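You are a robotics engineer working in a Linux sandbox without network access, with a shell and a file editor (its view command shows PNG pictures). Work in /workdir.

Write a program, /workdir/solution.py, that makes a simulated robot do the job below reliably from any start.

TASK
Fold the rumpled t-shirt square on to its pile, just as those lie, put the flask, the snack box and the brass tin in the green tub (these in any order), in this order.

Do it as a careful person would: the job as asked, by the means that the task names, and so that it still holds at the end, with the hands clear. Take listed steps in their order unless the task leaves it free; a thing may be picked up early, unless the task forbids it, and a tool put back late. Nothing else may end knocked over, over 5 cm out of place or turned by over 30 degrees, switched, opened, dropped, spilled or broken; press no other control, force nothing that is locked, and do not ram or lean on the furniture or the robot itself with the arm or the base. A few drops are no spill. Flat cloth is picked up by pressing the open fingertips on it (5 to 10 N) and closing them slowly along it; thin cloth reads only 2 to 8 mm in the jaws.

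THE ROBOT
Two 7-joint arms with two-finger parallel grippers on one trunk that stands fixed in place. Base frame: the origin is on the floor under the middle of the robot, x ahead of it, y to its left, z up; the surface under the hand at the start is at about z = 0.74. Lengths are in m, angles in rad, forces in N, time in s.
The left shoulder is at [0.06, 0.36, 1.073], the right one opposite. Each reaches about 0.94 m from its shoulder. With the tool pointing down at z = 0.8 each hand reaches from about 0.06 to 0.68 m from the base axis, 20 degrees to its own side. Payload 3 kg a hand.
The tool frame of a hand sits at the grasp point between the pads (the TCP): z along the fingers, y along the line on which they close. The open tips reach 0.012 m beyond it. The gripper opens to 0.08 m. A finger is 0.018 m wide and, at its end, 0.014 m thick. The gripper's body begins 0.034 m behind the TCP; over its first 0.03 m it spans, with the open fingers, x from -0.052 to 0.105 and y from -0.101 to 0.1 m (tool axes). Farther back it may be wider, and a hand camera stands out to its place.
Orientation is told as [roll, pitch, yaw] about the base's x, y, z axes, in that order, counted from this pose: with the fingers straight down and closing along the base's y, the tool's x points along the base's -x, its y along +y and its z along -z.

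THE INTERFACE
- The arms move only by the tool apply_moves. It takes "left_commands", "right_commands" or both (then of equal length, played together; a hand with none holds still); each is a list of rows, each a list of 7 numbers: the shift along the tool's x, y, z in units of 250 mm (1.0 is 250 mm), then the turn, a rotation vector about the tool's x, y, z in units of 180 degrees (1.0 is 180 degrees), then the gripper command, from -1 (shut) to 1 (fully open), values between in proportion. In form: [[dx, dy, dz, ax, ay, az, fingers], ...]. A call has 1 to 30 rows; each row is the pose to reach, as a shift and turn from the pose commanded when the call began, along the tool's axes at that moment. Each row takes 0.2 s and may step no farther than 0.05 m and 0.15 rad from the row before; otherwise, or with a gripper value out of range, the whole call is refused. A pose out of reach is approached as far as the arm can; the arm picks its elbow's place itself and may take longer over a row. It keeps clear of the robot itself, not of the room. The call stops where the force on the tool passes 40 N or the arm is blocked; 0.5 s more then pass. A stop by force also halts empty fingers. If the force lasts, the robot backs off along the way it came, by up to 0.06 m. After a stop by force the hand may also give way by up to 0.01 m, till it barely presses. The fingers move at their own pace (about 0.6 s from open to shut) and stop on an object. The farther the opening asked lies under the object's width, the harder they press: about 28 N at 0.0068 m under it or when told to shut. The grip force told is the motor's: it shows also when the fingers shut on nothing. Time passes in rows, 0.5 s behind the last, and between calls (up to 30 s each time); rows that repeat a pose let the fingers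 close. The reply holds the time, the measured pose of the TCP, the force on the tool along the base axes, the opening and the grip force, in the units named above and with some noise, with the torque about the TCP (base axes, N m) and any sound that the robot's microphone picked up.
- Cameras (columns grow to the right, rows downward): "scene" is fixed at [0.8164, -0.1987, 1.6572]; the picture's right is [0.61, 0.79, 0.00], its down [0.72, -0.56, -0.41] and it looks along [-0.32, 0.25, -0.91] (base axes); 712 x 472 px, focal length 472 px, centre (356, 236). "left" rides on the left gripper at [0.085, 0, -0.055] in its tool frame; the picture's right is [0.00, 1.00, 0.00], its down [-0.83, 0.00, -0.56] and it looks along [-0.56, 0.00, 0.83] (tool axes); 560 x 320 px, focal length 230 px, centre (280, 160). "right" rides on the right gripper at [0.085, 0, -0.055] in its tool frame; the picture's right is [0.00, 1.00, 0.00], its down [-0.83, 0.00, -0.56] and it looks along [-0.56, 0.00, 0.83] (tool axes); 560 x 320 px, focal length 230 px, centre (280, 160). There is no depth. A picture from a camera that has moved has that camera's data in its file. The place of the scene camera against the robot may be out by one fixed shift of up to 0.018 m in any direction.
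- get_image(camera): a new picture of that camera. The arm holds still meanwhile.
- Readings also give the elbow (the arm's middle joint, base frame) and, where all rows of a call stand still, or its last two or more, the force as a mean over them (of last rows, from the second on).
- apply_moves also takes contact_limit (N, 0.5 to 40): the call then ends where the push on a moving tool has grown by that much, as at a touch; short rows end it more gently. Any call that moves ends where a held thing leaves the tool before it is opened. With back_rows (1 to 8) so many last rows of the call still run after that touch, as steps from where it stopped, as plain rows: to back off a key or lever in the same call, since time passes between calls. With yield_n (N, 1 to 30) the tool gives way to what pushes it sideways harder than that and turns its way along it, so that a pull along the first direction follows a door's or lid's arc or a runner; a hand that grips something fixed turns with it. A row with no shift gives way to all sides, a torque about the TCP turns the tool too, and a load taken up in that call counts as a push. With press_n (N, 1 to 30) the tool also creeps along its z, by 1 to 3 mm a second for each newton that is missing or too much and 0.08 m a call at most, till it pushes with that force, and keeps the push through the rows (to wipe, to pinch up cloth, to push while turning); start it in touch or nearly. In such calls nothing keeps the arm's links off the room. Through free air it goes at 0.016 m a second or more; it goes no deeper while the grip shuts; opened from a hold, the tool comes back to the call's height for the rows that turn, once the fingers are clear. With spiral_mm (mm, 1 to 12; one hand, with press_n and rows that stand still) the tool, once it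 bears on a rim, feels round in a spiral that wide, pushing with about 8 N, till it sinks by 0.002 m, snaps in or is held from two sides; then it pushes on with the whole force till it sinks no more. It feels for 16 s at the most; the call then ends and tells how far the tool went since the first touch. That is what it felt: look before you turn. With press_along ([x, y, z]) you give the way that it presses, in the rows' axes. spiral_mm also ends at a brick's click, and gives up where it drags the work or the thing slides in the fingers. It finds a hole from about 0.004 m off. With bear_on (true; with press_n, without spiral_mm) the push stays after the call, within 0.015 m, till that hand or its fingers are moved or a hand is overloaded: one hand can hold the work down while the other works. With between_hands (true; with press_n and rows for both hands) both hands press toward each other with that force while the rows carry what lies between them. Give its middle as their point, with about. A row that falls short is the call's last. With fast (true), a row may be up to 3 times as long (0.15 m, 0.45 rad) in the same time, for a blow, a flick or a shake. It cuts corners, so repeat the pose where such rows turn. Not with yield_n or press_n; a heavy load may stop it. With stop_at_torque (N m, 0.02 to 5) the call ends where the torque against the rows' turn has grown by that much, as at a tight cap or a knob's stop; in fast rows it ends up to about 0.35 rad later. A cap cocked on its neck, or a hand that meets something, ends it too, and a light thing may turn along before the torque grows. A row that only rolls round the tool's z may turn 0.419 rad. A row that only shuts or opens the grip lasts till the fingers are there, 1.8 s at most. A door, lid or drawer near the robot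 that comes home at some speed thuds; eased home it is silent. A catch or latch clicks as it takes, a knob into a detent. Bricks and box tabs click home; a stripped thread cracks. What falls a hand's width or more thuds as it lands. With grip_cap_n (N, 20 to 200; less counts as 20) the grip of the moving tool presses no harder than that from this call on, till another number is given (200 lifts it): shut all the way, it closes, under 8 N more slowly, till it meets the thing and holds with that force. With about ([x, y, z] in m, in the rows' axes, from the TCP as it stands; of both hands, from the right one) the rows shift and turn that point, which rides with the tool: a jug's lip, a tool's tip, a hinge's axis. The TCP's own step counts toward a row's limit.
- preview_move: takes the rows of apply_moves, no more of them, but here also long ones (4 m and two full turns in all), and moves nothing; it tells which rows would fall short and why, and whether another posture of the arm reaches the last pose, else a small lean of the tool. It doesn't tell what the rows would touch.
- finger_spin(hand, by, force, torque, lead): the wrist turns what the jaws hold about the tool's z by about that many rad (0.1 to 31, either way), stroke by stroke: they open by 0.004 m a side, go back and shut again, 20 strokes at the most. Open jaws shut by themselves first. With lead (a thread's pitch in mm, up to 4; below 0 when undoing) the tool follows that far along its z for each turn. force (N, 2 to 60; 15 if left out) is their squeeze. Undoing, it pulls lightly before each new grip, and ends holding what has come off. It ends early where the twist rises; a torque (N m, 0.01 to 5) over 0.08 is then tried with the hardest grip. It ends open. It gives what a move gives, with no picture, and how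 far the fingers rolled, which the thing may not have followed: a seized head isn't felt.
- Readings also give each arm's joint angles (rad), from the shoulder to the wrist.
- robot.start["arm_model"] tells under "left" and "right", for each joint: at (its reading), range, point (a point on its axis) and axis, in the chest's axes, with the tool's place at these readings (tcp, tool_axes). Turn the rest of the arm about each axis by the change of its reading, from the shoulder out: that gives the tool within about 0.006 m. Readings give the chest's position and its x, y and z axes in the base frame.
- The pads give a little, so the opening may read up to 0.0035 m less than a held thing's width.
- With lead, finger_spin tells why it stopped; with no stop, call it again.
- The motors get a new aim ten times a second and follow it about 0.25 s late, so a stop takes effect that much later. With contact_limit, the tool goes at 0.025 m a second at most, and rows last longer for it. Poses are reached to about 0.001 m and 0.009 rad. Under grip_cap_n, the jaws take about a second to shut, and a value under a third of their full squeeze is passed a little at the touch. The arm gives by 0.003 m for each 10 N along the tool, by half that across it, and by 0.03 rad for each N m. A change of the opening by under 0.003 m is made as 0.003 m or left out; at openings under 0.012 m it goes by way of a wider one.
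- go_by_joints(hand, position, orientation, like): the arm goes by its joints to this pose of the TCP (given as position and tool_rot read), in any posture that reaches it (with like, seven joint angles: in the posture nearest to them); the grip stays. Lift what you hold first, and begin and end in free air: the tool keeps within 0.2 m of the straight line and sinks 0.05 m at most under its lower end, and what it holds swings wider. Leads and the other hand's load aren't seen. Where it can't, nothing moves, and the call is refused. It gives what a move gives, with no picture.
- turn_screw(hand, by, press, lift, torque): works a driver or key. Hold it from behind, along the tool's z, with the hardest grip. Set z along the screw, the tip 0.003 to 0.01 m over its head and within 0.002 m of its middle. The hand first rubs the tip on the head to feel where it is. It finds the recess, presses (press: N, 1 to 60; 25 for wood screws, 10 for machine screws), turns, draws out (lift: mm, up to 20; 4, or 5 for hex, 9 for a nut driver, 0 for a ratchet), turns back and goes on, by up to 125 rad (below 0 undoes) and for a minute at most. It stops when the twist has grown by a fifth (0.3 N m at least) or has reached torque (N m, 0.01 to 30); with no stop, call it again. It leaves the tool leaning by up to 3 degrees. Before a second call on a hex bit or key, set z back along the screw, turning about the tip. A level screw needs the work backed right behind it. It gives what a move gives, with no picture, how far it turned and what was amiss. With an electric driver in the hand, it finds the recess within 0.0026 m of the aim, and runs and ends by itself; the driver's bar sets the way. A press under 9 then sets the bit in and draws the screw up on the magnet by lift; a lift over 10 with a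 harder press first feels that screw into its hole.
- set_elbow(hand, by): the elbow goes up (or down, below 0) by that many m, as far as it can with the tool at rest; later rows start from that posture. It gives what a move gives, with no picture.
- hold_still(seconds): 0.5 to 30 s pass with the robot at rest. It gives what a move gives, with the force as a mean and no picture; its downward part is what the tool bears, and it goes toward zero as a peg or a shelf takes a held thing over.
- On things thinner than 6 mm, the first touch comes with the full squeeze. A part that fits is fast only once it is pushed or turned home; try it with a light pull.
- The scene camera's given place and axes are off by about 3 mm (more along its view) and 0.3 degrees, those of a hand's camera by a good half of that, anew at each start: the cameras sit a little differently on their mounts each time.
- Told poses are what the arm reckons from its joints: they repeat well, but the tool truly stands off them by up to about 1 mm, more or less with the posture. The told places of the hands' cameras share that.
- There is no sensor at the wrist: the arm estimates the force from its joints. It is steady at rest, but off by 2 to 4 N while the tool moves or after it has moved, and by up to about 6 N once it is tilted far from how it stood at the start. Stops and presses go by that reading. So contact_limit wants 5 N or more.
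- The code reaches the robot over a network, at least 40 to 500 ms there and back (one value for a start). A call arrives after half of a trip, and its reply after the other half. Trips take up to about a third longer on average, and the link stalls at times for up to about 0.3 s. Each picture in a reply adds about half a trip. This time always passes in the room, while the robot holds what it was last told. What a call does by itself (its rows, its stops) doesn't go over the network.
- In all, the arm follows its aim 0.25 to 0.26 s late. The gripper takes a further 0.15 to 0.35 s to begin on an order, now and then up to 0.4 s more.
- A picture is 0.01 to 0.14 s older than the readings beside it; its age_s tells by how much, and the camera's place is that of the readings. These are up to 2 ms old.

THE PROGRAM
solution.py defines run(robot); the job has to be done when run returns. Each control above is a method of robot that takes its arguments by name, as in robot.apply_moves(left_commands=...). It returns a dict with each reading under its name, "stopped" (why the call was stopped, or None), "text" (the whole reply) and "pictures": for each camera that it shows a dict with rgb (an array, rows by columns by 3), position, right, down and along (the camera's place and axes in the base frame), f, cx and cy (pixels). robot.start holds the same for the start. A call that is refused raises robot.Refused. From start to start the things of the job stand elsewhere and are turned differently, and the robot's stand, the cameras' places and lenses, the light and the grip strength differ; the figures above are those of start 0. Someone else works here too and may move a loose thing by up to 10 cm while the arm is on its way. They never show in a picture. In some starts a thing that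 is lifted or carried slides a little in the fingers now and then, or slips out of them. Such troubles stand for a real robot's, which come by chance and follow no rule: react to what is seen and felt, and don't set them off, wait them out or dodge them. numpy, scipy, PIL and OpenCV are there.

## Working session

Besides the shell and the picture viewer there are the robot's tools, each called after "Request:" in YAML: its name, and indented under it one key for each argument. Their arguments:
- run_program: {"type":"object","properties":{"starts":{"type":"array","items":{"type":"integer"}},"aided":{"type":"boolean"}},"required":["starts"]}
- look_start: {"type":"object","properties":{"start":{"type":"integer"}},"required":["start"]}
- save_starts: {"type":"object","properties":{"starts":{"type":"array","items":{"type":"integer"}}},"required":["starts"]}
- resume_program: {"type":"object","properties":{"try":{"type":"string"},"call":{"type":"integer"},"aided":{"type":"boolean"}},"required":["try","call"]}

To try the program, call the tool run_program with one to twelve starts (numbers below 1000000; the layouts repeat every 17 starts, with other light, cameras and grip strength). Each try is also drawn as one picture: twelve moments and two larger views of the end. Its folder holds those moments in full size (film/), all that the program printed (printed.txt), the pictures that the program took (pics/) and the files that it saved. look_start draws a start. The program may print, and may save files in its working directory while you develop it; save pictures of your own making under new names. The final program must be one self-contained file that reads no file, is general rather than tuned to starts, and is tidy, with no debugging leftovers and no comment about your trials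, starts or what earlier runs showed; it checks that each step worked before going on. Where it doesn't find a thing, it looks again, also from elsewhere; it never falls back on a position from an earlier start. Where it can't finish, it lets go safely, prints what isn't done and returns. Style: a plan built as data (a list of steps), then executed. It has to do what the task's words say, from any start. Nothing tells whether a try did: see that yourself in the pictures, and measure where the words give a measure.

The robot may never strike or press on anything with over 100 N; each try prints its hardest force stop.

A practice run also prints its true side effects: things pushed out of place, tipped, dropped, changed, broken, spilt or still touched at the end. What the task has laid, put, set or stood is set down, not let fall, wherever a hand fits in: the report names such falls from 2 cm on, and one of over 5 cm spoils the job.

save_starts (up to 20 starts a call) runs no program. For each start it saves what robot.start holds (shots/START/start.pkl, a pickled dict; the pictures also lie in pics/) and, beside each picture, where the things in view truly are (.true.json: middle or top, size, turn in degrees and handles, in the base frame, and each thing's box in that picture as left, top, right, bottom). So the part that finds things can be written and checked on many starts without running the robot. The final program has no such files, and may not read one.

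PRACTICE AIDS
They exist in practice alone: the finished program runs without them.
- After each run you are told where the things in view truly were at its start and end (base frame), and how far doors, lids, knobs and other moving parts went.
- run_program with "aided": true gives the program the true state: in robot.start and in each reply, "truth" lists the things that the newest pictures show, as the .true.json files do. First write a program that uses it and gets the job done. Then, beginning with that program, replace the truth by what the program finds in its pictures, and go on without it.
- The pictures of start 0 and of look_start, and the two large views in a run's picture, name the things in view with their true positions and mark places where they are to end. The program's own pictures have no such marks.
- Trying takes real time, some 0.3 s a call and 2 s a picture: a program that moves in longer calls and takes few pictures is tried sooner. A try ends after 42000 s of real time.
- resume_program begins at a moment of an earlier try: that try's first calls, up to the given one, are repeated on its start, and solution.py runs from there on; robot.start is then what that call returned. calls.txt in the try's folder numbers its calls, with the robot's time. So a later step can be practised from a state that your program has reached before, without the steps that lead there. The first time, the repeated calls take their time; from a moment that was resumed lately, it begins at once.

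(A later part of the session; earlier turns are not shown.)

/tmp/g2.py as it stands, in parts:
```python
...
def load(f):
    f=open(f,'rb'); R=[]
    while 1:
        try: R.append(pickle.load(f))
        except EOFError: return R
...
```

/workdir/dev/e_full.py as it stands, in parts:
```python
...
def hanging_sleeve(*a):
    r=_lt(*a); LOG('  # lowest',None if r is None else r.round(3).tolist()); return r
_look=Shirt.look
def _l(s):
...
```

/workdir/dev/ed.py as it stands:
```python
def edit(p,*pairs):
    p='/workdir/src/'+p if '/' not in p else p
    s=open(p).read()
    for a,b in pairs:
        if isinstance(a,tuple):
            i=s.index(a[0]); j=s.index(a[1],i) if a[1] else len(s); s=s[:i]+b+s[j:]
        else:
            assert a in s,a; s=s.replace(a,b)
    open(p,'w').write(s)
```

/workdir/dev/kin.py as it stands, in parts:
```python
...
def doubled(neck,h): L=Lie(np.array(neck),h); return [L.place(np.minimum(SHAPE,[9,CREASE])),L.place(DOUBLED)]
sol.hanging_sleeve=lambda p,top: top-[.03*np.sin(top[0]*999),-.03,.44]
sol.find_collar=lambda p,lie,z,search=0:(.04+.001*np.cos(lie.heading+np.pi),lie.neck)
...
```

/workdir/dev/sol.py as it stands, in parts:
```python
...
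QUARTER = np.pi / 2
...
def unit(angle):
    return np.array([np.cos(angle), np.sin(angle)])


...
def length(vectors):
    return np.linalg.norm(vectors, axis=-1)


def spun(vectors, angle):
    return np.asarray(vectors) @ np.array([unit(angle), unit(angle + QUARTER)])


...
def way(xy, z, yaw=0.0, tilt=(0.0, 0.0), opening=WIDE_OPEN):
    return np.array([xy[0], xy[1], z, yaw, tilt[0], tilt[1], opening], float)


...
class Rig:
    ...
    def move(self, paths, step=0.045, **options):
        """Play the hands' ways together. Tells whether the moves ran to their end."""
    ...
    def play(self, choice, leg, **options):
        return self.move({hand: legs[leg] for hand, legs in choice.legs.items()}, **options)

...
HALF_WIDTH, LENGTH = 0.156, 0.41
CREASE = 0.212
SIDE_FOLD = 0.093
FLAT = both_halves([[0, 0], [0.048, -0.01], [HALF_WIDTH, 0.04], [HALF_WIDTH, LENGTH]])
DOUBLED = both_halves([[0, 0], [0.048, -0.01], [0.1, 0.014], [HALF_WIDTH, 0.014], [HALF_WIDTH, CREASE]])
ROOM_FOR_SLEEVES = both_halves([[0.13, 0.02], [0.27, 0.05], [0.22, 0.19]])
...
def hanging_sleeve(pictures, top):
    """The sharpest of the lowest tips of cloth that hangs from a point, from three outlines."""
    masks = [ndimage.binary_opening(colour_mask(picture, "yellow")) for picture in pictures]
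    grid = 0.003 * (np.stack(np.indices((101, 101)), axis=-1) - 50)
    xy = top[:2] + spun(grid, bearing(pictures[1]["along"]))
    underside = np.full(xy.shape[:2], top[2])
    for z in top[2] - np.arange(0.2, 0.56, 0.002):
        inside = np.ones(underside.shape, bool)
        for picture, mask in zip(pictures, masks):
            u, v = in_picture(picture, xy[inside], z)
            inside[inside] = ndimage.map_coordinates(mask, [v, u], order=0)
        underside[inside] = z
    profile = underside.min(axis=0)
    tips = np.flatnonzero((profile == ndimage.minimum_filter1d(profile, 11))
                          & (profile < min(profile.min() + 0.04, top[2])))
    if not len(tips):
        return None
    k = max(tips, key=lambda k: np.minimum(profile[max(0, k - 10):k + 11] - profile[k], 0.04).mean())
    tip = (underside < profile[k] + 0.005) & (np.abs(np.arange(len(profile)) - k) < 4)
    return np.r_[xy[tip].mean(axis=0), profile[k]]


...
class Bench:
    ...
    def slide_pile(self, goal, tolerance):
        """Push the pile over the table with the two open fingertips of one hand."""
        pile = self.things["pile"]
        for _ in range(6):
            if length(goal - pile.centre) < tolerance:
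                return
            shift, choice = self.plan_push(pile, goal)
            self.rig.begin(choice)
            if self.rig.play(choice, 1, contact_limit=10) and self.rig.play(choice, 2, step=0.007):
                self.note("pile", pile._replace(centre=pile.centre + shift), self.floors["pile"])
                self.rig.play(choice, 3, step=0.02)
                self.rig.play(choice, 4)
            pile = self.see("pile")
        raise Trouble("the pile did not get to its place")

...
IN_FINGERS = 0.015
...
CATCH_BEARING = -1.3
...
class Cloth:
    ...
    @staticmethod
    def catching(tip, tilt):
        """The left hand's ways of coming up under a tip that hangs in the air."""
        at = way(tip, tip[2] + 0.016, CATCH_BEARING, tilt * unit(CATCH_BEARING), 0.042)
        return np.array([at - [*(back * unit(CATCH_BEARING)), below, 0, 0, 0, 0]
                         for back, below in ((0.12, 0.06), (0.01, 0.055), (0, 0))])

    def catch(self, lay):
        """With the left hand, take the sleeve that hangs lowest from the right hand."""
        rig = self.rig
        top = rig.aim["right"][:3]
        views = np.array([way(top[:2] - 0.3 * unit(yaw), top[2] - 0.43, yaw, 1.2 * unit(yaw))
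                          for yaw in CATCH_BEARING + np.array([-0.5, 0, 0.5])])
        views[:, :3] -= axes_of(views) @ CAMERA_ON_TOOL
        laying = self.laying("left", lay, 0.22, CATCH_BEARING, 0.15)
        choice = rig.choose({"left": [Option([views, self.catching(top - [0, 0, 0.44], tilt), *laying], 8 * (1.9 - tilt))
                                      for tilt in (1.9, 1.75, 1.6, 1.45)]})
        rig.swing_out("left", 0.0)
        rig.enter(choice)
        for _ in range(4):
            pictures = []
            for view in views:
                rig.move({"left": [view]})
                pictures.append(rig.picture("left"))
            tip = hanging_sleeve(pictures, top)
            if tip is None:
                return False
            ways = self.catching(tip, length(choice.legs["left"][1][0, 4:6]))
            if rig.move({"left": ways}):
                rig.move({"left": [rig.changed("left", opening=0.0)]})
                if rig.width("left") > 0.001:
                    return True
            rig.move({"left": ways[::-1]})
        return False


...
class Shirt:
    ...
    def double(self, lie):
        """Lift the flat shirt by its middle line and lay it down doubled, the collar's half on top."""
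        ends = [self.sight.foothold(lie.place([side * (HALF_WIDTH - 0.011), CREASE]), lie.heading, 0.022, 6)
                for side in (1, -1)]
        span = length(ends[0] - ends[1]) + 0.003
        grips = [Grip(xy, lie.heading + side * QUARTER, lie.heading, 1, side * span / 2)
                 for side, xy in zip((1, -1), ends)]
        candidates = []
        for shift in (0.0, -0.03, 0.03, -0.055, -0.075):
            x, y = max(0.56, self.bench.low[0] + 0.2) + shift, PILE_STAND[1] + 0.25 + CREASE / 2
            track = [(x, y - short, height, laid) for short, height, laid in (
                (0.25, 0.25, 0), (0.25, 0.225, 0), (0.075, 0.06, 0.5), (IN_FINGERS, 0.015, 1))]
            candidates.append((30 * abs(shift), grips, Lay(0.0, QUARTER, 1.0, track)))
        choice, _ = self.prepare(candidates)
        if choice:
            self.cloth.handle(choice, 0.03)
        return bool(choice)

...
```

View /workdir/view/a.png

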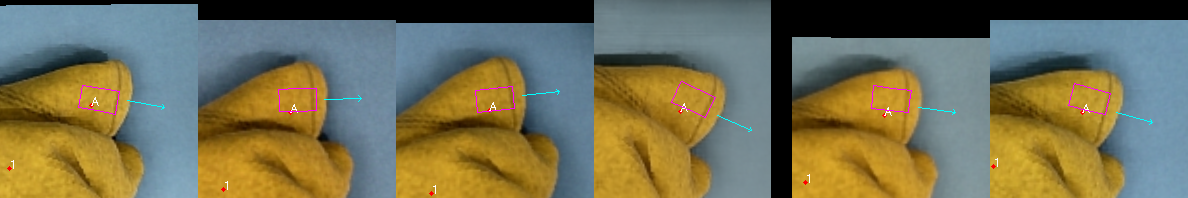

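```bash
cd /workdir; python3 - <<'E'
import sys; sys.path.insert(0,'dev')
from ed import edit
edit('3_shirt.py',('CREASE = 0.212','CREASE = 0.203'),
('[0.1, 0.014], [HALF_WIDTH, 0.014]','[0.1, 0.012], [HALF_WIDTH, 0.012]'),
('''    """The sharpest of the lowest tips of cloth that hangs from a point, from three outlines."""''',
'''    """The sharpest of the lowest tips of cloth that hangs from a point, from three outlines.

    Also tells on which side another tip hangs close by: 1 for left, -1 for right, else 0.
    """'''),
('minimum_filter1d(profile, 11)','minimum_filter1d(profile, 7)'),
('''    if not len(tips):
        return None
''','''    if not len(tips):
        return None, 0
'''),
('''    return np.r_[xy[tip].mean(axis=0), profile[k]]''','''    close = [other - k for other in tips if 4 < abs(other - k) < 15]
    return np.r_[xy[tip].mean(axis=0), profile[k]], np.sign(sum(close))'''))
edit('5_cloth.py',(('    def catching(','    def catch('),'''    def catching(tip, tilt, crowded=0):
        """The left hand's ways of coming up under a tip that hangs in the air.

        Where a second tip crowds it from one side, a finger first sweeps it away from that one.
        """
        steps = [(0.12, 0, -0.045), (0.01, 0, -0.04)]
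        steps += [(0, 0, 0.001), (0, 0.036, 0.003), (0, 0.038, 0.017)] if crowded else [(0, 0, 0.016)]
        return np.array([way(tip[:2] - spun([back, crowded * aside], CATCH_BEARING), tip[2] + up,
                             CATCH_BEARING, tilt * unit(CATCH_BEARING), 0.042) for back, aside, up in steps])

'''),
('tip = hanging_sleeve(pictures, top)','tip, crowded = hanging_sleeve(pictures, top)'),
('''length(choice.legs["left"][1][0, 4:6]))
            if rig.move({"left": ways}):''','''length(choice.legs["left"][1][0, 4:6]), crowded)
            if rig.move({"left": ways[:2]}) and rig.move({"left": ways[2:]}, step=0.014):'''),
('rig.move({"left": ways[::-1]})','rig.move({"left": ways[[-1, 1, 0]]})'),
('''                (0.25, 0.25, 0), (0.25, 0.225, 0), (0.075, 0.06, 0.5), (IN_FINGERS, 0.015, 1))]''',
'''                (0.3, 0.25, 0), (0.32, 0.22, 0), (0.14, 0.06, 0.5), (0.08, 0.03, 0.8), (IN_FINGERS, 0.015, 1))]'''))
edit('4_things.py',('''                self.rig.play(choice, 3, step=0.02)
                self.rig.play(choice, 4)
''','''                self.rig.play(choice, 3, step=0.02)
            (hand, legs), = choice.legs.items()
            self.rig.move({hand: self.rig.aim[hand] + legs[4] - legs[3]})
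'''))
s=open('dev/e_full.py').read()
s=s.replace("None if r is None else r.round(3).tolist()); return r\n_look","None if r[0] is None else r[0].round(3).tolist(),r[1]); return r\n_look")
open('dev/e_full.py','w').write(s)
s=open('dev/kin.py').read()
s=s.replace("top-[.03*np.sin(top[0]*999),-.03,.44]","(top-[.03*np.sin(top[0]*999),-.03,.44],0)"); open('dev/kin.py','w').write(s)
E
cat src/[0-9]*.py > dev/sol.py; cat > /tmp/v5.py <<'E'
import sys,re; sys.path.insert(0,'/workdir/dev')
from st import *
for s in (124,122,130,119,126,128):
    d=f'/workdir/runs/020_start{s}/'; P=re.findall(r'PIC (p\d+) left catch',open(d+'log.txt').read())
    for i in range(0,len(P),3)[:2]:
        pics=[pickle.load(open(d+p+'.pkl','rb'))[0] for p in P[i:i+3]]; t,c=hanging_sleeve(pics,np.array([.556,-.122,1.476])); print(s,t.round(3),c, pics[1]['right'][:2]@unit(CATCH_BEARING+QUARTER))
E
python3 /tmp/v5.py; cd dev; export OMP_NUM_THREADS=1 OPENBLAS_NUM_THREADS=1; (python3 k_all.py 0 11 > /tmp/a.txt 2>&1 & python3 k_all.py 3 7 > /tmp/b.txt 2>&1; wait); cat /tmp/a.txt /tmp/b.txt | sed 's/\[[^]]*\]//g'; cd ..; grep -n -B3 -A1 'PIC p023' runs/020_start126/log.txt | cut -c1-150; grep -A6 'spread_by_hem True' runs/020_start124/log.txt | cut -c1-150
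```

```text
124 [ 0.561 -0.091  1.034] 0 1.0000089541875443
122 [ 0.563 -0.084  1.028] 0 0.9999076983143249
130 [ 0.543 -0.086  1.028] 0 0.9999434047029894
119 [ 0.546 -0.082  1.03 ] -1 1.0000354228692223
126 [ 0.543 -0.094  1.026] -1 1.0000512478379924
126 [ 0.528 -0.067  1.034] -1 1.0000616103497162
128 [ 0.541 -0.103  1.028] 0 0.9999715605917736
128 [ 0.56  -0.149  1.05 ] -1 0.9999281421365882
0 near 0.45 hang 1.5 catch 4.2  hem 4.7  hem 1.6  hem 0.3 | flip  double 1.2 | flip False  double 6.3 P 3.3 |  pile 5.3 | TROUBLE P 4.0 t=493 cpu 43
11 near 0.35 hang 1.1 catch 3.0  hem 3.5  hem 0.7  hem 0.2 | flip  double 1.0  hem 0.7 | flip  double 1.2 P 0.0 |  pile 5.4 | TROUBLE P 4.0 t=527 cpu 37
3 near 0.30 hang 1.0 catch 3.1  hem 5.0  hem 0.6  hem 0.2 | flip  double 1.0  hem 0.8 | flip  double 3.1 P 0.0 |  pile 4.9 | TROUBLE P 4.0 t=522 cpu 41
7 near 0.20 hang 3.4 catch 3.3  hem 0.2  hem 0.2  hem 0.2 | flip  double 1.0 | flip False  double 1.3 P 0.0 |  pile 2.2 | TROUBLE P 4.0 t=486 cpu 40
158-120 t=280.8/1427 take_posture<enter 10 |l 0.500 0.340 1.030 F0 2 -1.1 w80.0 g0
159-121 t=284.3/1542 enter<catch 10 |l 0.605 0.091 1.107 F1 -1 -0.1 w80.0 g0
160-122 t=285.3/1569 catch<g 1 |l 0.605 0.091 1.107 F1 -1 -0.1 w80.0 g0
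161:123 PIC p023 left catch<g<hang_and_spread
162-124 t=287.6/1637 catch<g 6 |l 0.497 0.088 1.105 F0 -3 -2.7 w80.0 g0
  # spread_by_hem True
  choice 0.4 {'left': [-3.14, 0.43, 0.0]}
153 t=352.1/2702 go_home<begin 5 |l 0.501 0.340 1.030 F-2 0 -0.2 w20.2 g0 |r 0.501 -0.340 1.030 F-2 2 0.9 w20.2 g0
154 t=356.1/2709 take_posture<enter 12 |l 0.500 0.340 1.030 F0 -0 0.7 w20.2 g0
155 t=358.9/2714 enter<begin 10 |l 0.481 -0.020 1.089 F-1 0 -0.5 w80.0 g0
156 PIC p027 left look_down<look<_l
  choice 0.0 {'left': [-3.14, 0.43, 0.0]}
```

```bash
cd /workdir; ls; wc -l src/*; cat build.sh
```

```text
__pycache__
build.sh
dev
pics
runs
shots
solution.py
src
start0
view
  440 src/1_arms.py
  142 src/2_sight.py
  205 src/3_shirt.py
  344 src/4_things.py
  376 src/5_cloth.py
   42 src/6_plan.py
 1549 total
#!/bin/bash
# build.sh final | build.sh exp.py
cd /workdir; rm -rf /tmp/var; mkdir -p /tmp/var; chmod 777 /tmp/var
cat src/[0-9]*.py > dev/sol.py
if [ "$1" = final ]; then cp dev/sol.py solution.py; else cat dev/sol.py dev/hook.py "$1" > solution.py; fi
python3 -m py_compile solution.py
```

```bash
cd /workdir; cat src/1_arms*
```

```text
"""Fold a rumpled t-shirt on to its pile, then put a flask, a snack box and a tin in a tub."""
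import itertools
from collections import namedtuple

import cv2
import numpy as np
from scipy import ndimage
from scipy.spatial.transform import Rotation

TABLE = 0.74
HANDS = ("left", "right")
SIDE = {"left": 1, "right": -1}
QUARTER = np.pi / 2
WIDE_OPEN = 0.08


class Trouble(Exception):
    """A step did not work out."""


def unit(angle):
    return np.array([np.cos(angle), np.sin(angle)])


def bearing(vector):
    return np.arctan2(vector[1], vector[0])


def wrap(angle, period=2 * np.pi):
    return (angle + period / 2) % period - period / 2


def length(vectors):
    return np.linalg.norm(vectors, axis=-1)


def spun(vectors, angle):
    return np.asarray(vectors) @ np.array([unit(angle), unit(angle + QUARTER)])


class Box(namedtuple("Box", "centre heading sides")):
    """A rectangle on the table. Its first side runs along the heading."""

    def gap(self, xy):
        """Distance of points from the rectangle, below zero inside it."""
        over = np.abs(spun(xy - self.centre, -self.heading)) - np.asarray(self.sides) / 2
        return length(np.maximum(over, 0)) + np.minimum(over.max(axis=-1), 0)

    def rim(self, margin=0.0):
        """The corners and the middles of the sides, in order."""
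        ring = np.array([[1, 1], [0, 1], [-1, 1], [-1, 0], [-1, -1], [0, -1], [1, -1], [1, 0]])
        return self.centre + spun(ring * (np.asarray(self.sides) / 2 + margin), self.heading)


# ---------------------------------------------------------------------------------------------
# Poses and kinematics. A "way" is [x, y, z, yaw, tilt x, tilt y, opening]: the tool points down,
# is turned by yaw and is then tipped so that the fingers point along the tilt vector.
# ---------------------------------------------------------------------------------------------

FINGERS_DOWN = np.diag([-1.0, 1.0, -1.0])
CAMERA_ON_TOOL = np.array([0.085, 0.0, -0.055])
HAND_CORNERS = np.array([[x, y, -0.034] for x in (-0.035, 0.035) for y in (-0.101, 0.101)]
                        + [[-0.052, 0, -0.034], [0.105, 0.02, -0.034], [0.105, -0.02, -0.034]])
HAND_BALLS = np.array([[0, y, -0.074, 0.04] for y in (-0.068, -0.034, 0, 0.034, 0.068)]
                      + [[0, y, -0.003, 0.015] for y in (-0.042, 0.042)]
                      + [[0.085, 0, -0.055, 0.028], [0, 0, -0.125, 0.05], [0, 0, -0.18, 0.052],
                         [0, 0, -0.24, 0.052], [0.06, 0, -0.13, 0.03]])
# share of the way from the elbow to the wrist, offset along the wrist's axis, radius
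ARM_BALLS = np.array([[0, 0, 0.07], [0.25, 0, 0.06], [0.45, 0.02, 0.055], [0.65, 0.07, 0.035],
                      [0.82, 0.08, 0.04], [1, 0.075, 0.055], [1, 0, 0.05]])
BALL_RADII = np.r_[HAND_BALLS[:, 3], ARM_BALLS[:, 2], 0.075]


def way(xy, z, yaw=0.0, tilt=(0.0, 0.0), opening=WIDE_OPEN):
    return np.array([xy[0], xy[1], z, yaw, tilt[0], tilt[1], opening], float)


def axes_of(ways):
    """The tool's axes, as the columns of a matrix, for each way."""
    flat = np.reshape(ways, (-1, 7))
    zero = np.zeros(len(flat))
    tilt = Rotation.from_rotvec(np.c_[flat[:, 5], -flat[:, 4], zero])
    yaw = Rotation.from_rotvec(np.c_[zero, zero, flat[:, 3]])
    return ((tilt * yaw).as_matrix() @ FINGERS_DOWN).reshape(np.shape(ways)[:-1] + (3, 3))


def way_of(position, axes, like):
    """The way of a measured pose, with the opening of `like` and the yaw nearest to its yaw."""
    fingers = axes[:, 2]
    tilt = fingers[:2] * np.arccos(np.clip(-fingers[2], -1, 1)) / max(length(fingers[:2]), 1e-9)
    level = Rotation.from_rotvec([-tilt[1], tilt[0], 0]).as_matrix() @ axes
    yaw = like[3] + wrap(bearing(-level[:2, 0]) - like[3])
    return way(position, position[2], yaw, tilt, like[6])


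def tips_at(xy, height, yaw, tilt, opening):
    """Ways that have the fingertips over xy, their lowest corner that high over the table."""
    poses = np.zeros(np.shape(height) + (7,))
    poses[..., :2], poses[..., 2], poses[..., 3], poses[..., 4:6] = xy, TABLE + height, yaw, tilt
    poses[..., 6] = opening
    axes = axes_of(poses)
    poses[..., :3] -= 0.012 * axes[..., 2]
    poses[..., 2] += np.abs(axes[..., 2, :2]) @ [0.009, opening / 2 + 0.014]
    return poses


def subdivided(paths, step, turn):
    """Paths of equally many ways, filled in alike so that no step is too long. First ways go."""
    filled = {hand: [] for hand in paths}
    for k in range(1, next(iter(paths.values())).shape[-2]):
        gaps = {hand: path[..., k, :] - path[..., k - 1, :] for hand, path in paths.items()}
        need = max(max(length(gap[..., :3]).max() / step, length(gap[..., 3:6]).max() / turn)
                   for gap in gaps.values())
        count = max(1, int(np.ceil(need - 1e-6)))
        for hand, path in paths.items():
            for i in range(count):
                point = path[..., k, :] - gaps[hand] * (count - 1 - i) / count
                point[..., 6] = path[..., k, 6]
                filled[hand].append(point)
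    return {hand: np.stack(points, axis=-2) for hand, points in filled.items()}


def least_gap(first, second):
    """How near two arms come to each other, given the tracks of their balls."""
    squares = ((first ** 2).sum(axis=2)[:, :, None] + (second ** 2).sum(axis=2)[:, None]
               - 2 * first @ second.transpose(0, 2, 1))
    return (np.sqrt(np.abs(squares.min(axis=0))) - BALL_RADII - BALL_RADII[:, None]).min()


class Arm:
    """Kinematics of one arm, for many postures at once."""

    def __init__(self, model, chest):
        self.rest = np.array(model["at"])
        self.low, self.high = np.array(model["range"]).T
        self.points = np.array(model["point"]) + chest
        self.axes = np.array(model["axis"])
        self.tcp = np.array(model["tcp"]) + chest
        self.tool = np.array(model["tool_axes"]).T
        self.shoulder = self.points[0]

    def forward(self, joints):
        """Joint points, joint axes, TCP and tool axes."""
        count = len(joints)
        spins = Rotation.from_rotvec(((joints - self.rest)[..., None] * self.axes).reshape(-1, 3))
        spins = spins.as_matrix().reshape(count, 7, 3, 3)
        turn, shift = np.tile(np.eye(3), (count, 1, 1)), np.zeros((count, 3))
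        points, axes = np.empty((2, count, 7, 3))
        for k in range(7):
            points[:, k] = turn @ self.points[k] + shift
            axes[:, k] = turn @ self.axes[k]
            turn = turn @ spins[:, k]
            shift = points[:, k] - turn @ self.points[k]
        return points, axes, turn @ self.tcp + shift, turn @ self.tool

    def follow(self, joints, ways, rounds=2):
        """The postures that the least joint motion leads to, and what they miss the ways by."""
        goal = axes_of(ways)
        for done in range(rounds + 1):
            points, axes, tcp, tool = self.forward(joints)
            twist = Rotation.from_matrix(goal @ tool.transpose(0, 2, 1)).as_rotvec()
            error = np.c_[ways[:, :3] - tcp, 0.3 * twist]
            if done == rounds:
                return joints, length(error)
            columns = np.concatenate([np.cross(axes, tcp[:, None] - points), 0.3 * axes], axis=2)
            square = columns.transpose(0, 2, 1) @ columns + 2e-5 * np.eye(6)
            change = (columns @ np.linalg.solve(square, error[..., None]))[..., 0]
            change /= np.maximum(1, np.abs(change).max(axis=1, keepdims=True) / 0.5)
            joints = np.clip(joints + change, self.low, self.high)

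    def posture(self, ways, swivel):
        """Postures at the ways with the elbow up, and swung aside by `swivel`."""
        azimuth = np.arctan2(ways[:, 1] - self.shoulder[1], ways[:, 0] - self.shoulder[0])
        sense = np.sign(self.axes[0, 2])
        joints = np.tile([0.0, 0.15, 0.0, 2.05, 0.0, 0.95, 0.0], (len(ways), 1))
        joints[:, 0], joints[:, 2] = sense * azimuth - swivel, swivel
        joints[:, 6] = np.clip(sense * (azimuth - ways[:, 3]), self.low[6], self.high[6])
        return self.follow(joints, ways, rounds=8)[0]

    def balls(self, joints):
        """Centres of the balls that stand for the arm, and the hand's lowest corners."""
        points, axes, tcp, tool = self.forward(joints)
        elbow, wrist = points[:, 3:4], points[:, 5:6]
        inward = -np.sign(self.shoulder[1]) * axes[:, 5:6]
        forearm = elbow + ARM_BALLS[:, :1] * (wrist - elbow) + ARM_BALLS[:, 1:2] * inward
        hand = tcp[:, None] + HAND_BALLS[:, :3] @ tool.transpose(0, 2, 1)
        corners = tcp[:, None] + HAND_CORNERS @ tool.transpose(0, 2, 1)
        return np.concatenate([hand, forearm, (self.shoulder + elbow) / 2], axis=1), corners

    def rehearse(self, joints, paths, obstacles, wall):
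        """For each path: a cost of strain and of nearness to the room, and the balls' track.

        Strain counts little once the hand has opened for the last time.
        """
        cost, track = np.zeros(len(joints)), []
        last_held = max(np.flatnonzero(paths[0, :, 6] == 0), default=paths.shape[1])
        for k in range(paths.shape[1]):
            before = joints
            joints, miss = self.follow(joints, paths[:, k])
            balls, corners = self.balls(joints)
            margin = np.minimum(joints - self.low, self.high - joints).min(axis=1)
            strain = (np.maximum(0, miss - 0.001) / 0.0005 + np.maximum(0, 0.25 - margin) / 0.03
                      + np.maximum(0, 0.95 - joints[:, 3]) / 0.05
                      + np.maximum(0, np.abs(joints - before).max(axis=1) - 0.45) / 0.1)
            room = np.min([corners[..., 2].min(axis=1) - TABLE,
                           (balls[:, 8:, 2] - BALL_RADII[8:]).min(axis=1) - TABLE,
                           wall - (balls[..., 0] + BALL_RADII).max(axis=1)], axis=0)
            for box, top in obstacles:
                for points, radii in ((balls, BALL_RADII), (corners, 0.0)):
                    aside = np.maximum(box.gap(points[..., :2]), 0)
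                    gap = np.hypot(aside, np.maximum(points[..., 2] - top, 0)) - radii
                    room = np.minimum(room, gap.min(axis=1))
            weight = 0.15 if k > last_held + 3 else 1.0
            cost = np.maximum(cost, weight * strain + np.maximum(0, 0.008 - room) / 0.0008)
            track.append(balls)
        return cost, np.stack(track, axis=1)

    def reach_tilt(self, ways):
        """The tilt to add, away from the shoulder or toward it, that keeps the wrist in range."""
        flat = ways.reshape(-1, 7)
        out = flat[:, :2] - self.shoulder[:2]
        span = length(out)[:, None]
        out = out / span
        extra = np.linspace(-0.6, 1.2, 91)
        lean = (flat[:, 4:6] * out).sum(axis=1)[:, None] + extra
        ahead = span - 0.207 * np.sin(lean) - 0.088 * np.cos(lean)
        above = flat[:, 2:3] - self.shoulder[2] + 0.207 * np.cos(lean) - 0.088 * np.sin(lean)
        excess = np.maximum(0, np.hypot(ahead, above) - 0.685) + np.maximum(0, 0.27 - ahead)
        best = extra[np.argmin(100 * excess + np.abs(extra), axis=1)]
        return (best[:, None] * out).reshape(ways.shape[:-1] + (2,))


# ---------------------------------------------------------------------------------------------
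# The robot: moves that are rehearsed on the model first, and pictures.
# ---------------------------------------------------------------------------------------------

HOME = {"left": np.array([0.50, 0.34, 1.03]), "right": np.array([0.50, -0.34, 1.03])}
SWIVELS = (0.0, -0.7, 0.7)
SWINGS = (0.0, 0.75)
TOO_COSTLY = 10.0
VIEWING_RINGS = ((0.25, 0.95), (0.33, 0.8), (0.41, 0.69), (0.48, 0.58))

Option = namedtuple("Option", "legs cost")
# postures: a working arm's joints at its home; for an idle arm, how far it is swung out
Choice = namedtuple("Choice", "legs postures cost")


def usable_yaws(hand, yaw, period):
    """The yaws, alike but for whole periods, that the hand's wrist can take at its home."""
    yaws = yaw + period * np.arange(-24, 25)
    return yaws[(-SIDE[hand] * yaws > -1.9) & (-SIDE[hand] * yaws < 3.65)]


class Rig:
    """Moves the hands along ways. Between jobs each hand waits at its home."""

    def __init__(self, robot):
        self.robot = robot
        self.reading = robot.start
        chest = np.array(robot.start["chest position"])
        self.arms = {hand: Arm(robot.start["arm_model"][hand], chest) for hand in HANDS}
        self.aim = {hand: way((0, 0), 0, opening=self.width(hand)) for hand in HANDS}
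        self.swung = dict.fromkeys(HANDS, 0.0)
        self.obstacles = {}
        self.wall = np.inf
        for hand in HANDS:
            self.aim[hand] = self.measured(hand)

    def width(self, hand):
        return self.reading[hand + "_width"]

    def force(self, hand):
        return np.array(self.reading[hand + "_wrist_force"])

    def joints(self, hand):
        return np.array(self.reading[hand + "_joint angles"])

    def measured(self, hand):
        axes = Rotation.from_euler("xyz", self.reading[hand + "_tool_rot"]).as_matrix() @ FINGERS_DOWN
        return way_of(np.array(self.reading[hand + "_position"]), axes, self.aim[hand])

    def picture(self, camera):
        return self.robot.get_image(camera=camera)["pictures"][camera]

    def move(self, paths, step=0.045, **options):
        """Play the hands' ways together. Tells whether the moves ran to their end."""
        paths = {hand: np.vstack([self.aim[hand], path]) for hand, path in paths.items()}
        rows = subdivided(paths, step, 0.135)
        for first in range(0, len(next(iter(rows.values()))), 30):
            parts = {hand: ways[first:first + 30] for hand, ways in rows.items()}
            commands = {hand + "_commands": self.commands(hand, ways) for hand, ways in parts.items()}
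            self.reading = self.robot.apply_moves(**commands, **options)
            ended = bool(self.reading["stopped"])
            for hand, ways in parts.items():
                self.aim[hand] = ways[-1].copy()
                miss = self.measured(hand) - ways[-1]
                ended |= bool(length(miss[:3]) > 0.012 or length(miss[3:6]) > 0.1)
            if ended:
                for hand in parts:
                    self.aim[hand] = self.measured(hand)
                return False
        return True

    def commands(self, hand, ways):
        axes = axes_of(self.aim[hand])
        shifts = (ways[:, :3] - self.aim[hand][:3]) @ axes / 0.25
        turns = Rotation.from_matrix(axes.T @ axes_of(ways)).as_rotvec() / np.pi
        return np.c_[shifts, turns, np.clip(ways[:, 6] / 0.04 - 1, -1, 1)].tolist()

    def changed(self, hand, shift=(0, 0, 0), opening=None):
        """The hand's present way, shifted or with another opening."""
        pose = self.aim[hand].copy()
        pose[:3] += shift
        pose[6] = pose[6] if opening is None else opening
        return pose

    def raised(self, hand, pose):
        """Ways that lead from a pose up and over to the hand's home."""
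        up, home = pose.copy(), pose.copy()
        out = pose[..., :2] - self.arms[hand].shoulder[:2]
        up[..., :2] += out * np.maximum(0, 0.38 / length(out) - 1)[..., None]
        up[..., 2] = np.maximum(pose[..., 2], HOME[hand][2] - 0.06)
        up[..., 4:6] += self.arms[hand].reach_tilt(up)
        home[..., :3], home[..., 4:6] = HOME[hand], 0
        return np.stack([up, home], axis=-2)

    def waiting(self, hand, swing=0.0):
        """The hand's way at its home, or swung outward from there about the shoulder."""
        shoulder, swing = self.arms[hand].shoulder[:2], swing * SIDE[hand]
        return way(shoulder + spun(HOME[hand][:2] - shoulder, swing), HOME[hand][2],
                   self.aim[hand][3] + swing - self.swung[hand] * SIDE[hand], opening=self.aim[hand][6])

    def swing_out(self, hand, swing):
        if swing != self.swung[hand]:
            self.move({hand: [self.waiting(hand, part) for part in np.linspace(self.swung[hand], swing, 4)[1:]]})
            self.swung[hand] = swing

    def go_home(self, hands=HANDS):
        away = [hand for hand in hands
                if not self.swung[hand] and length(self.aim[hand][:3] - HOME[hand]) > 0.01]
        if away and not self.move({hand: self.raised(hand, self.aim[hand]) for hand in away}):
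            for hand in away:
                apart = self.aim[hand][:3] - self.aim[HANDS[hand == "left"]][:3]
                self.move({hand: [self.changed(hand, 0.06 * apart / length(apart))]})
            for hand in away:
                self.move({hand: self.raised(hand, self.aim[hand])})

    def ranked(self, hand, options, ways, obstacles):
        """The hand's best options, each as cost, legs, first posture and the track of its balls."""
        arm = self.arms[hand]
        index, swivel = (grid.ravel() for grid in np.meshgrid(np.arange(len(options)), SWIVELS))
        joints = arm.posture(ways[index, 0], swivel)
        cost, track = arm.rehearse(joints, ways[index, 1:], obstacles, self.wall)
        cost += np.array([option.cost for option in options])[index] + 0.3 * np.abs(swivel)
        order = np.argsort(cost)[:max(1, np.count_nonzero(cost < TOO_COSTLY))]
        return [(cost[k], options[index[k]].legs, joints[k], track[k].astype(np.float32)) for k in order]

    def choose(self, options, ignore=()):
        """Of each hand's options, the legs and first posture that strain least and keep clear."""
        obstacles = [shape for name, shape in self.obstacles.items() if name not in ignore]
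        paths = {}
        for hand, listed in options.items():
            ways = np.array([np.vstack(option.legs) for option in listed])
            way_in = self.raised(hand, ways[:, 0])[:, [1, 1, 0]]
            paths[hand] = np.concatenate([way_in, ways, self.raised(hand, ways[:, -1])], axis=1)
        ranks = {hand: self.ranked(hand, options[hand], ways, obstacles)
                 for hand, ways in subdivided(paths, 0.06, 0.3).items()}
        for hand in set(HANDS) - set(options):
            arm = self.arms[hand]
            ranks[hand] = [(0.3 * abs(swing - self.swung[hand]), None, swing,
                            arm.balls(arm.posture(self.waiting(hand, swing)[None], 0))[0]) for swing in SWINGS]
        least, best = np.inf, None
        for left, right in itertools.product(ranks["left"], ranks["right"]):
            if left[0] + right[0] < least:
                gap = least_gap(left[3], right[3])
                cost = left[0] + right[0] + max(0, (0.055 - gap) / 0.006, (0.04 - gap) / 0.001)
                if cost < least:
                    least, best = cost, dict(zip(HANDS, (left, right)))
        return Choice({hand: best[hand][1] for hand in options}, {hand: best[hand][2] for hand in HANDS}, least)

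    def begin(self, choice):
        """Bring both hands home, an idle one out of the way, and start on the choice."""
        if choice.cost > TOO_COSTLY:
            raise Trouble("no safe way for the arms")
        self.go_home()
        for hand in HANDS:
            self.swing_out(hand, 0.0 if hand in choice.legs else choice.postures[hand])
        self.enter(choice)

    def enter(self, choice):
        """Take up the chosen postures at home, and go to the first way of the first leg."""
        paths = {}
        for hand, legs in choice.legs.items():
            up, home = self.raised(hand, legs[0][0])
            self.take_posture(hand, home, choice.postures[hand])
            paths[hand] = [up, legs[0][0]]
        if not self.move(paths):
            raise Trouble("an arm was stopped on its way")

    def take_posture(self, hand, home, joints):
        if np.abs(joints - self.joints(hand))[:6].max() < 0.15:
            self.move({hand: [np.r_[home[:6], self.aim[hand][6]]]})
            return
        try:
            self.reading = self.robot.go_by_joints(hand=hand, position=home[:3].tolist(),
                                                   orientation=[0.0, 0.0, float(wrap(home[3]))],
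                                                   like=joints.tolist())
        except self.robot.Refused as refusal:
            raise Trouble(f"the {hand} arm could not take up its posture") from refusal
        self.aim[hand] = np.r_[home[:6], self.aim[hand][6]]
        if length(self.measured(hand)[:3] - home[:3]) > 0.012:
            self.aim[hand] = self.measured(hand)
            raise Trouble(f"the {hand} arm was stopped on its way")

    def play(self, choice, leg, **options):
        return self.move({hand: legs[leg] for hand, legs in choice.legs.items()}, **options)

    def look_down(self, spots, height, hands=HANDS, period=np.pi):
        """Pictures of the spots from above, by the hand that gets there best."""
        choices = []
        for hand in hands:
            out = np.array(spots) - self.arms[hand].shoulder[:2]
            span = length(out)[:, None]
            options = []
            for yaw, ring in itertools.product(usable_yaws(hand, 0.0, period), VIEWING_RINGS):
                aside = out / span * (span - np.clip(span, *ring))
                ways = np.array([way(xy - shift, TABLE + height, yaw, shift / height - 0.43 * unit(yaw))
                                 for xy, shift in zip(spots, aside)])
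                ways[:, :3] -= axes_of(ways) @ CAMERA_ON_TOOL
                options.append(Option([pose[None] for pose in ways],
                                      abs(yaw - self.aim[hand][3]) / 4 + 6 * length(aside).max() / height))
            choices.append(self.choose({hand: options}))
        choice = min(choices, key=lambda option: option.cost)
        hand, = choice.legs
        self.begin(choice)
        pictures = [self.picture(hand)]
        for leg in range(1, len(spots)):
            self.play(choice, leg)
            pictures.append(self.picture(hand))
        return pictures
```

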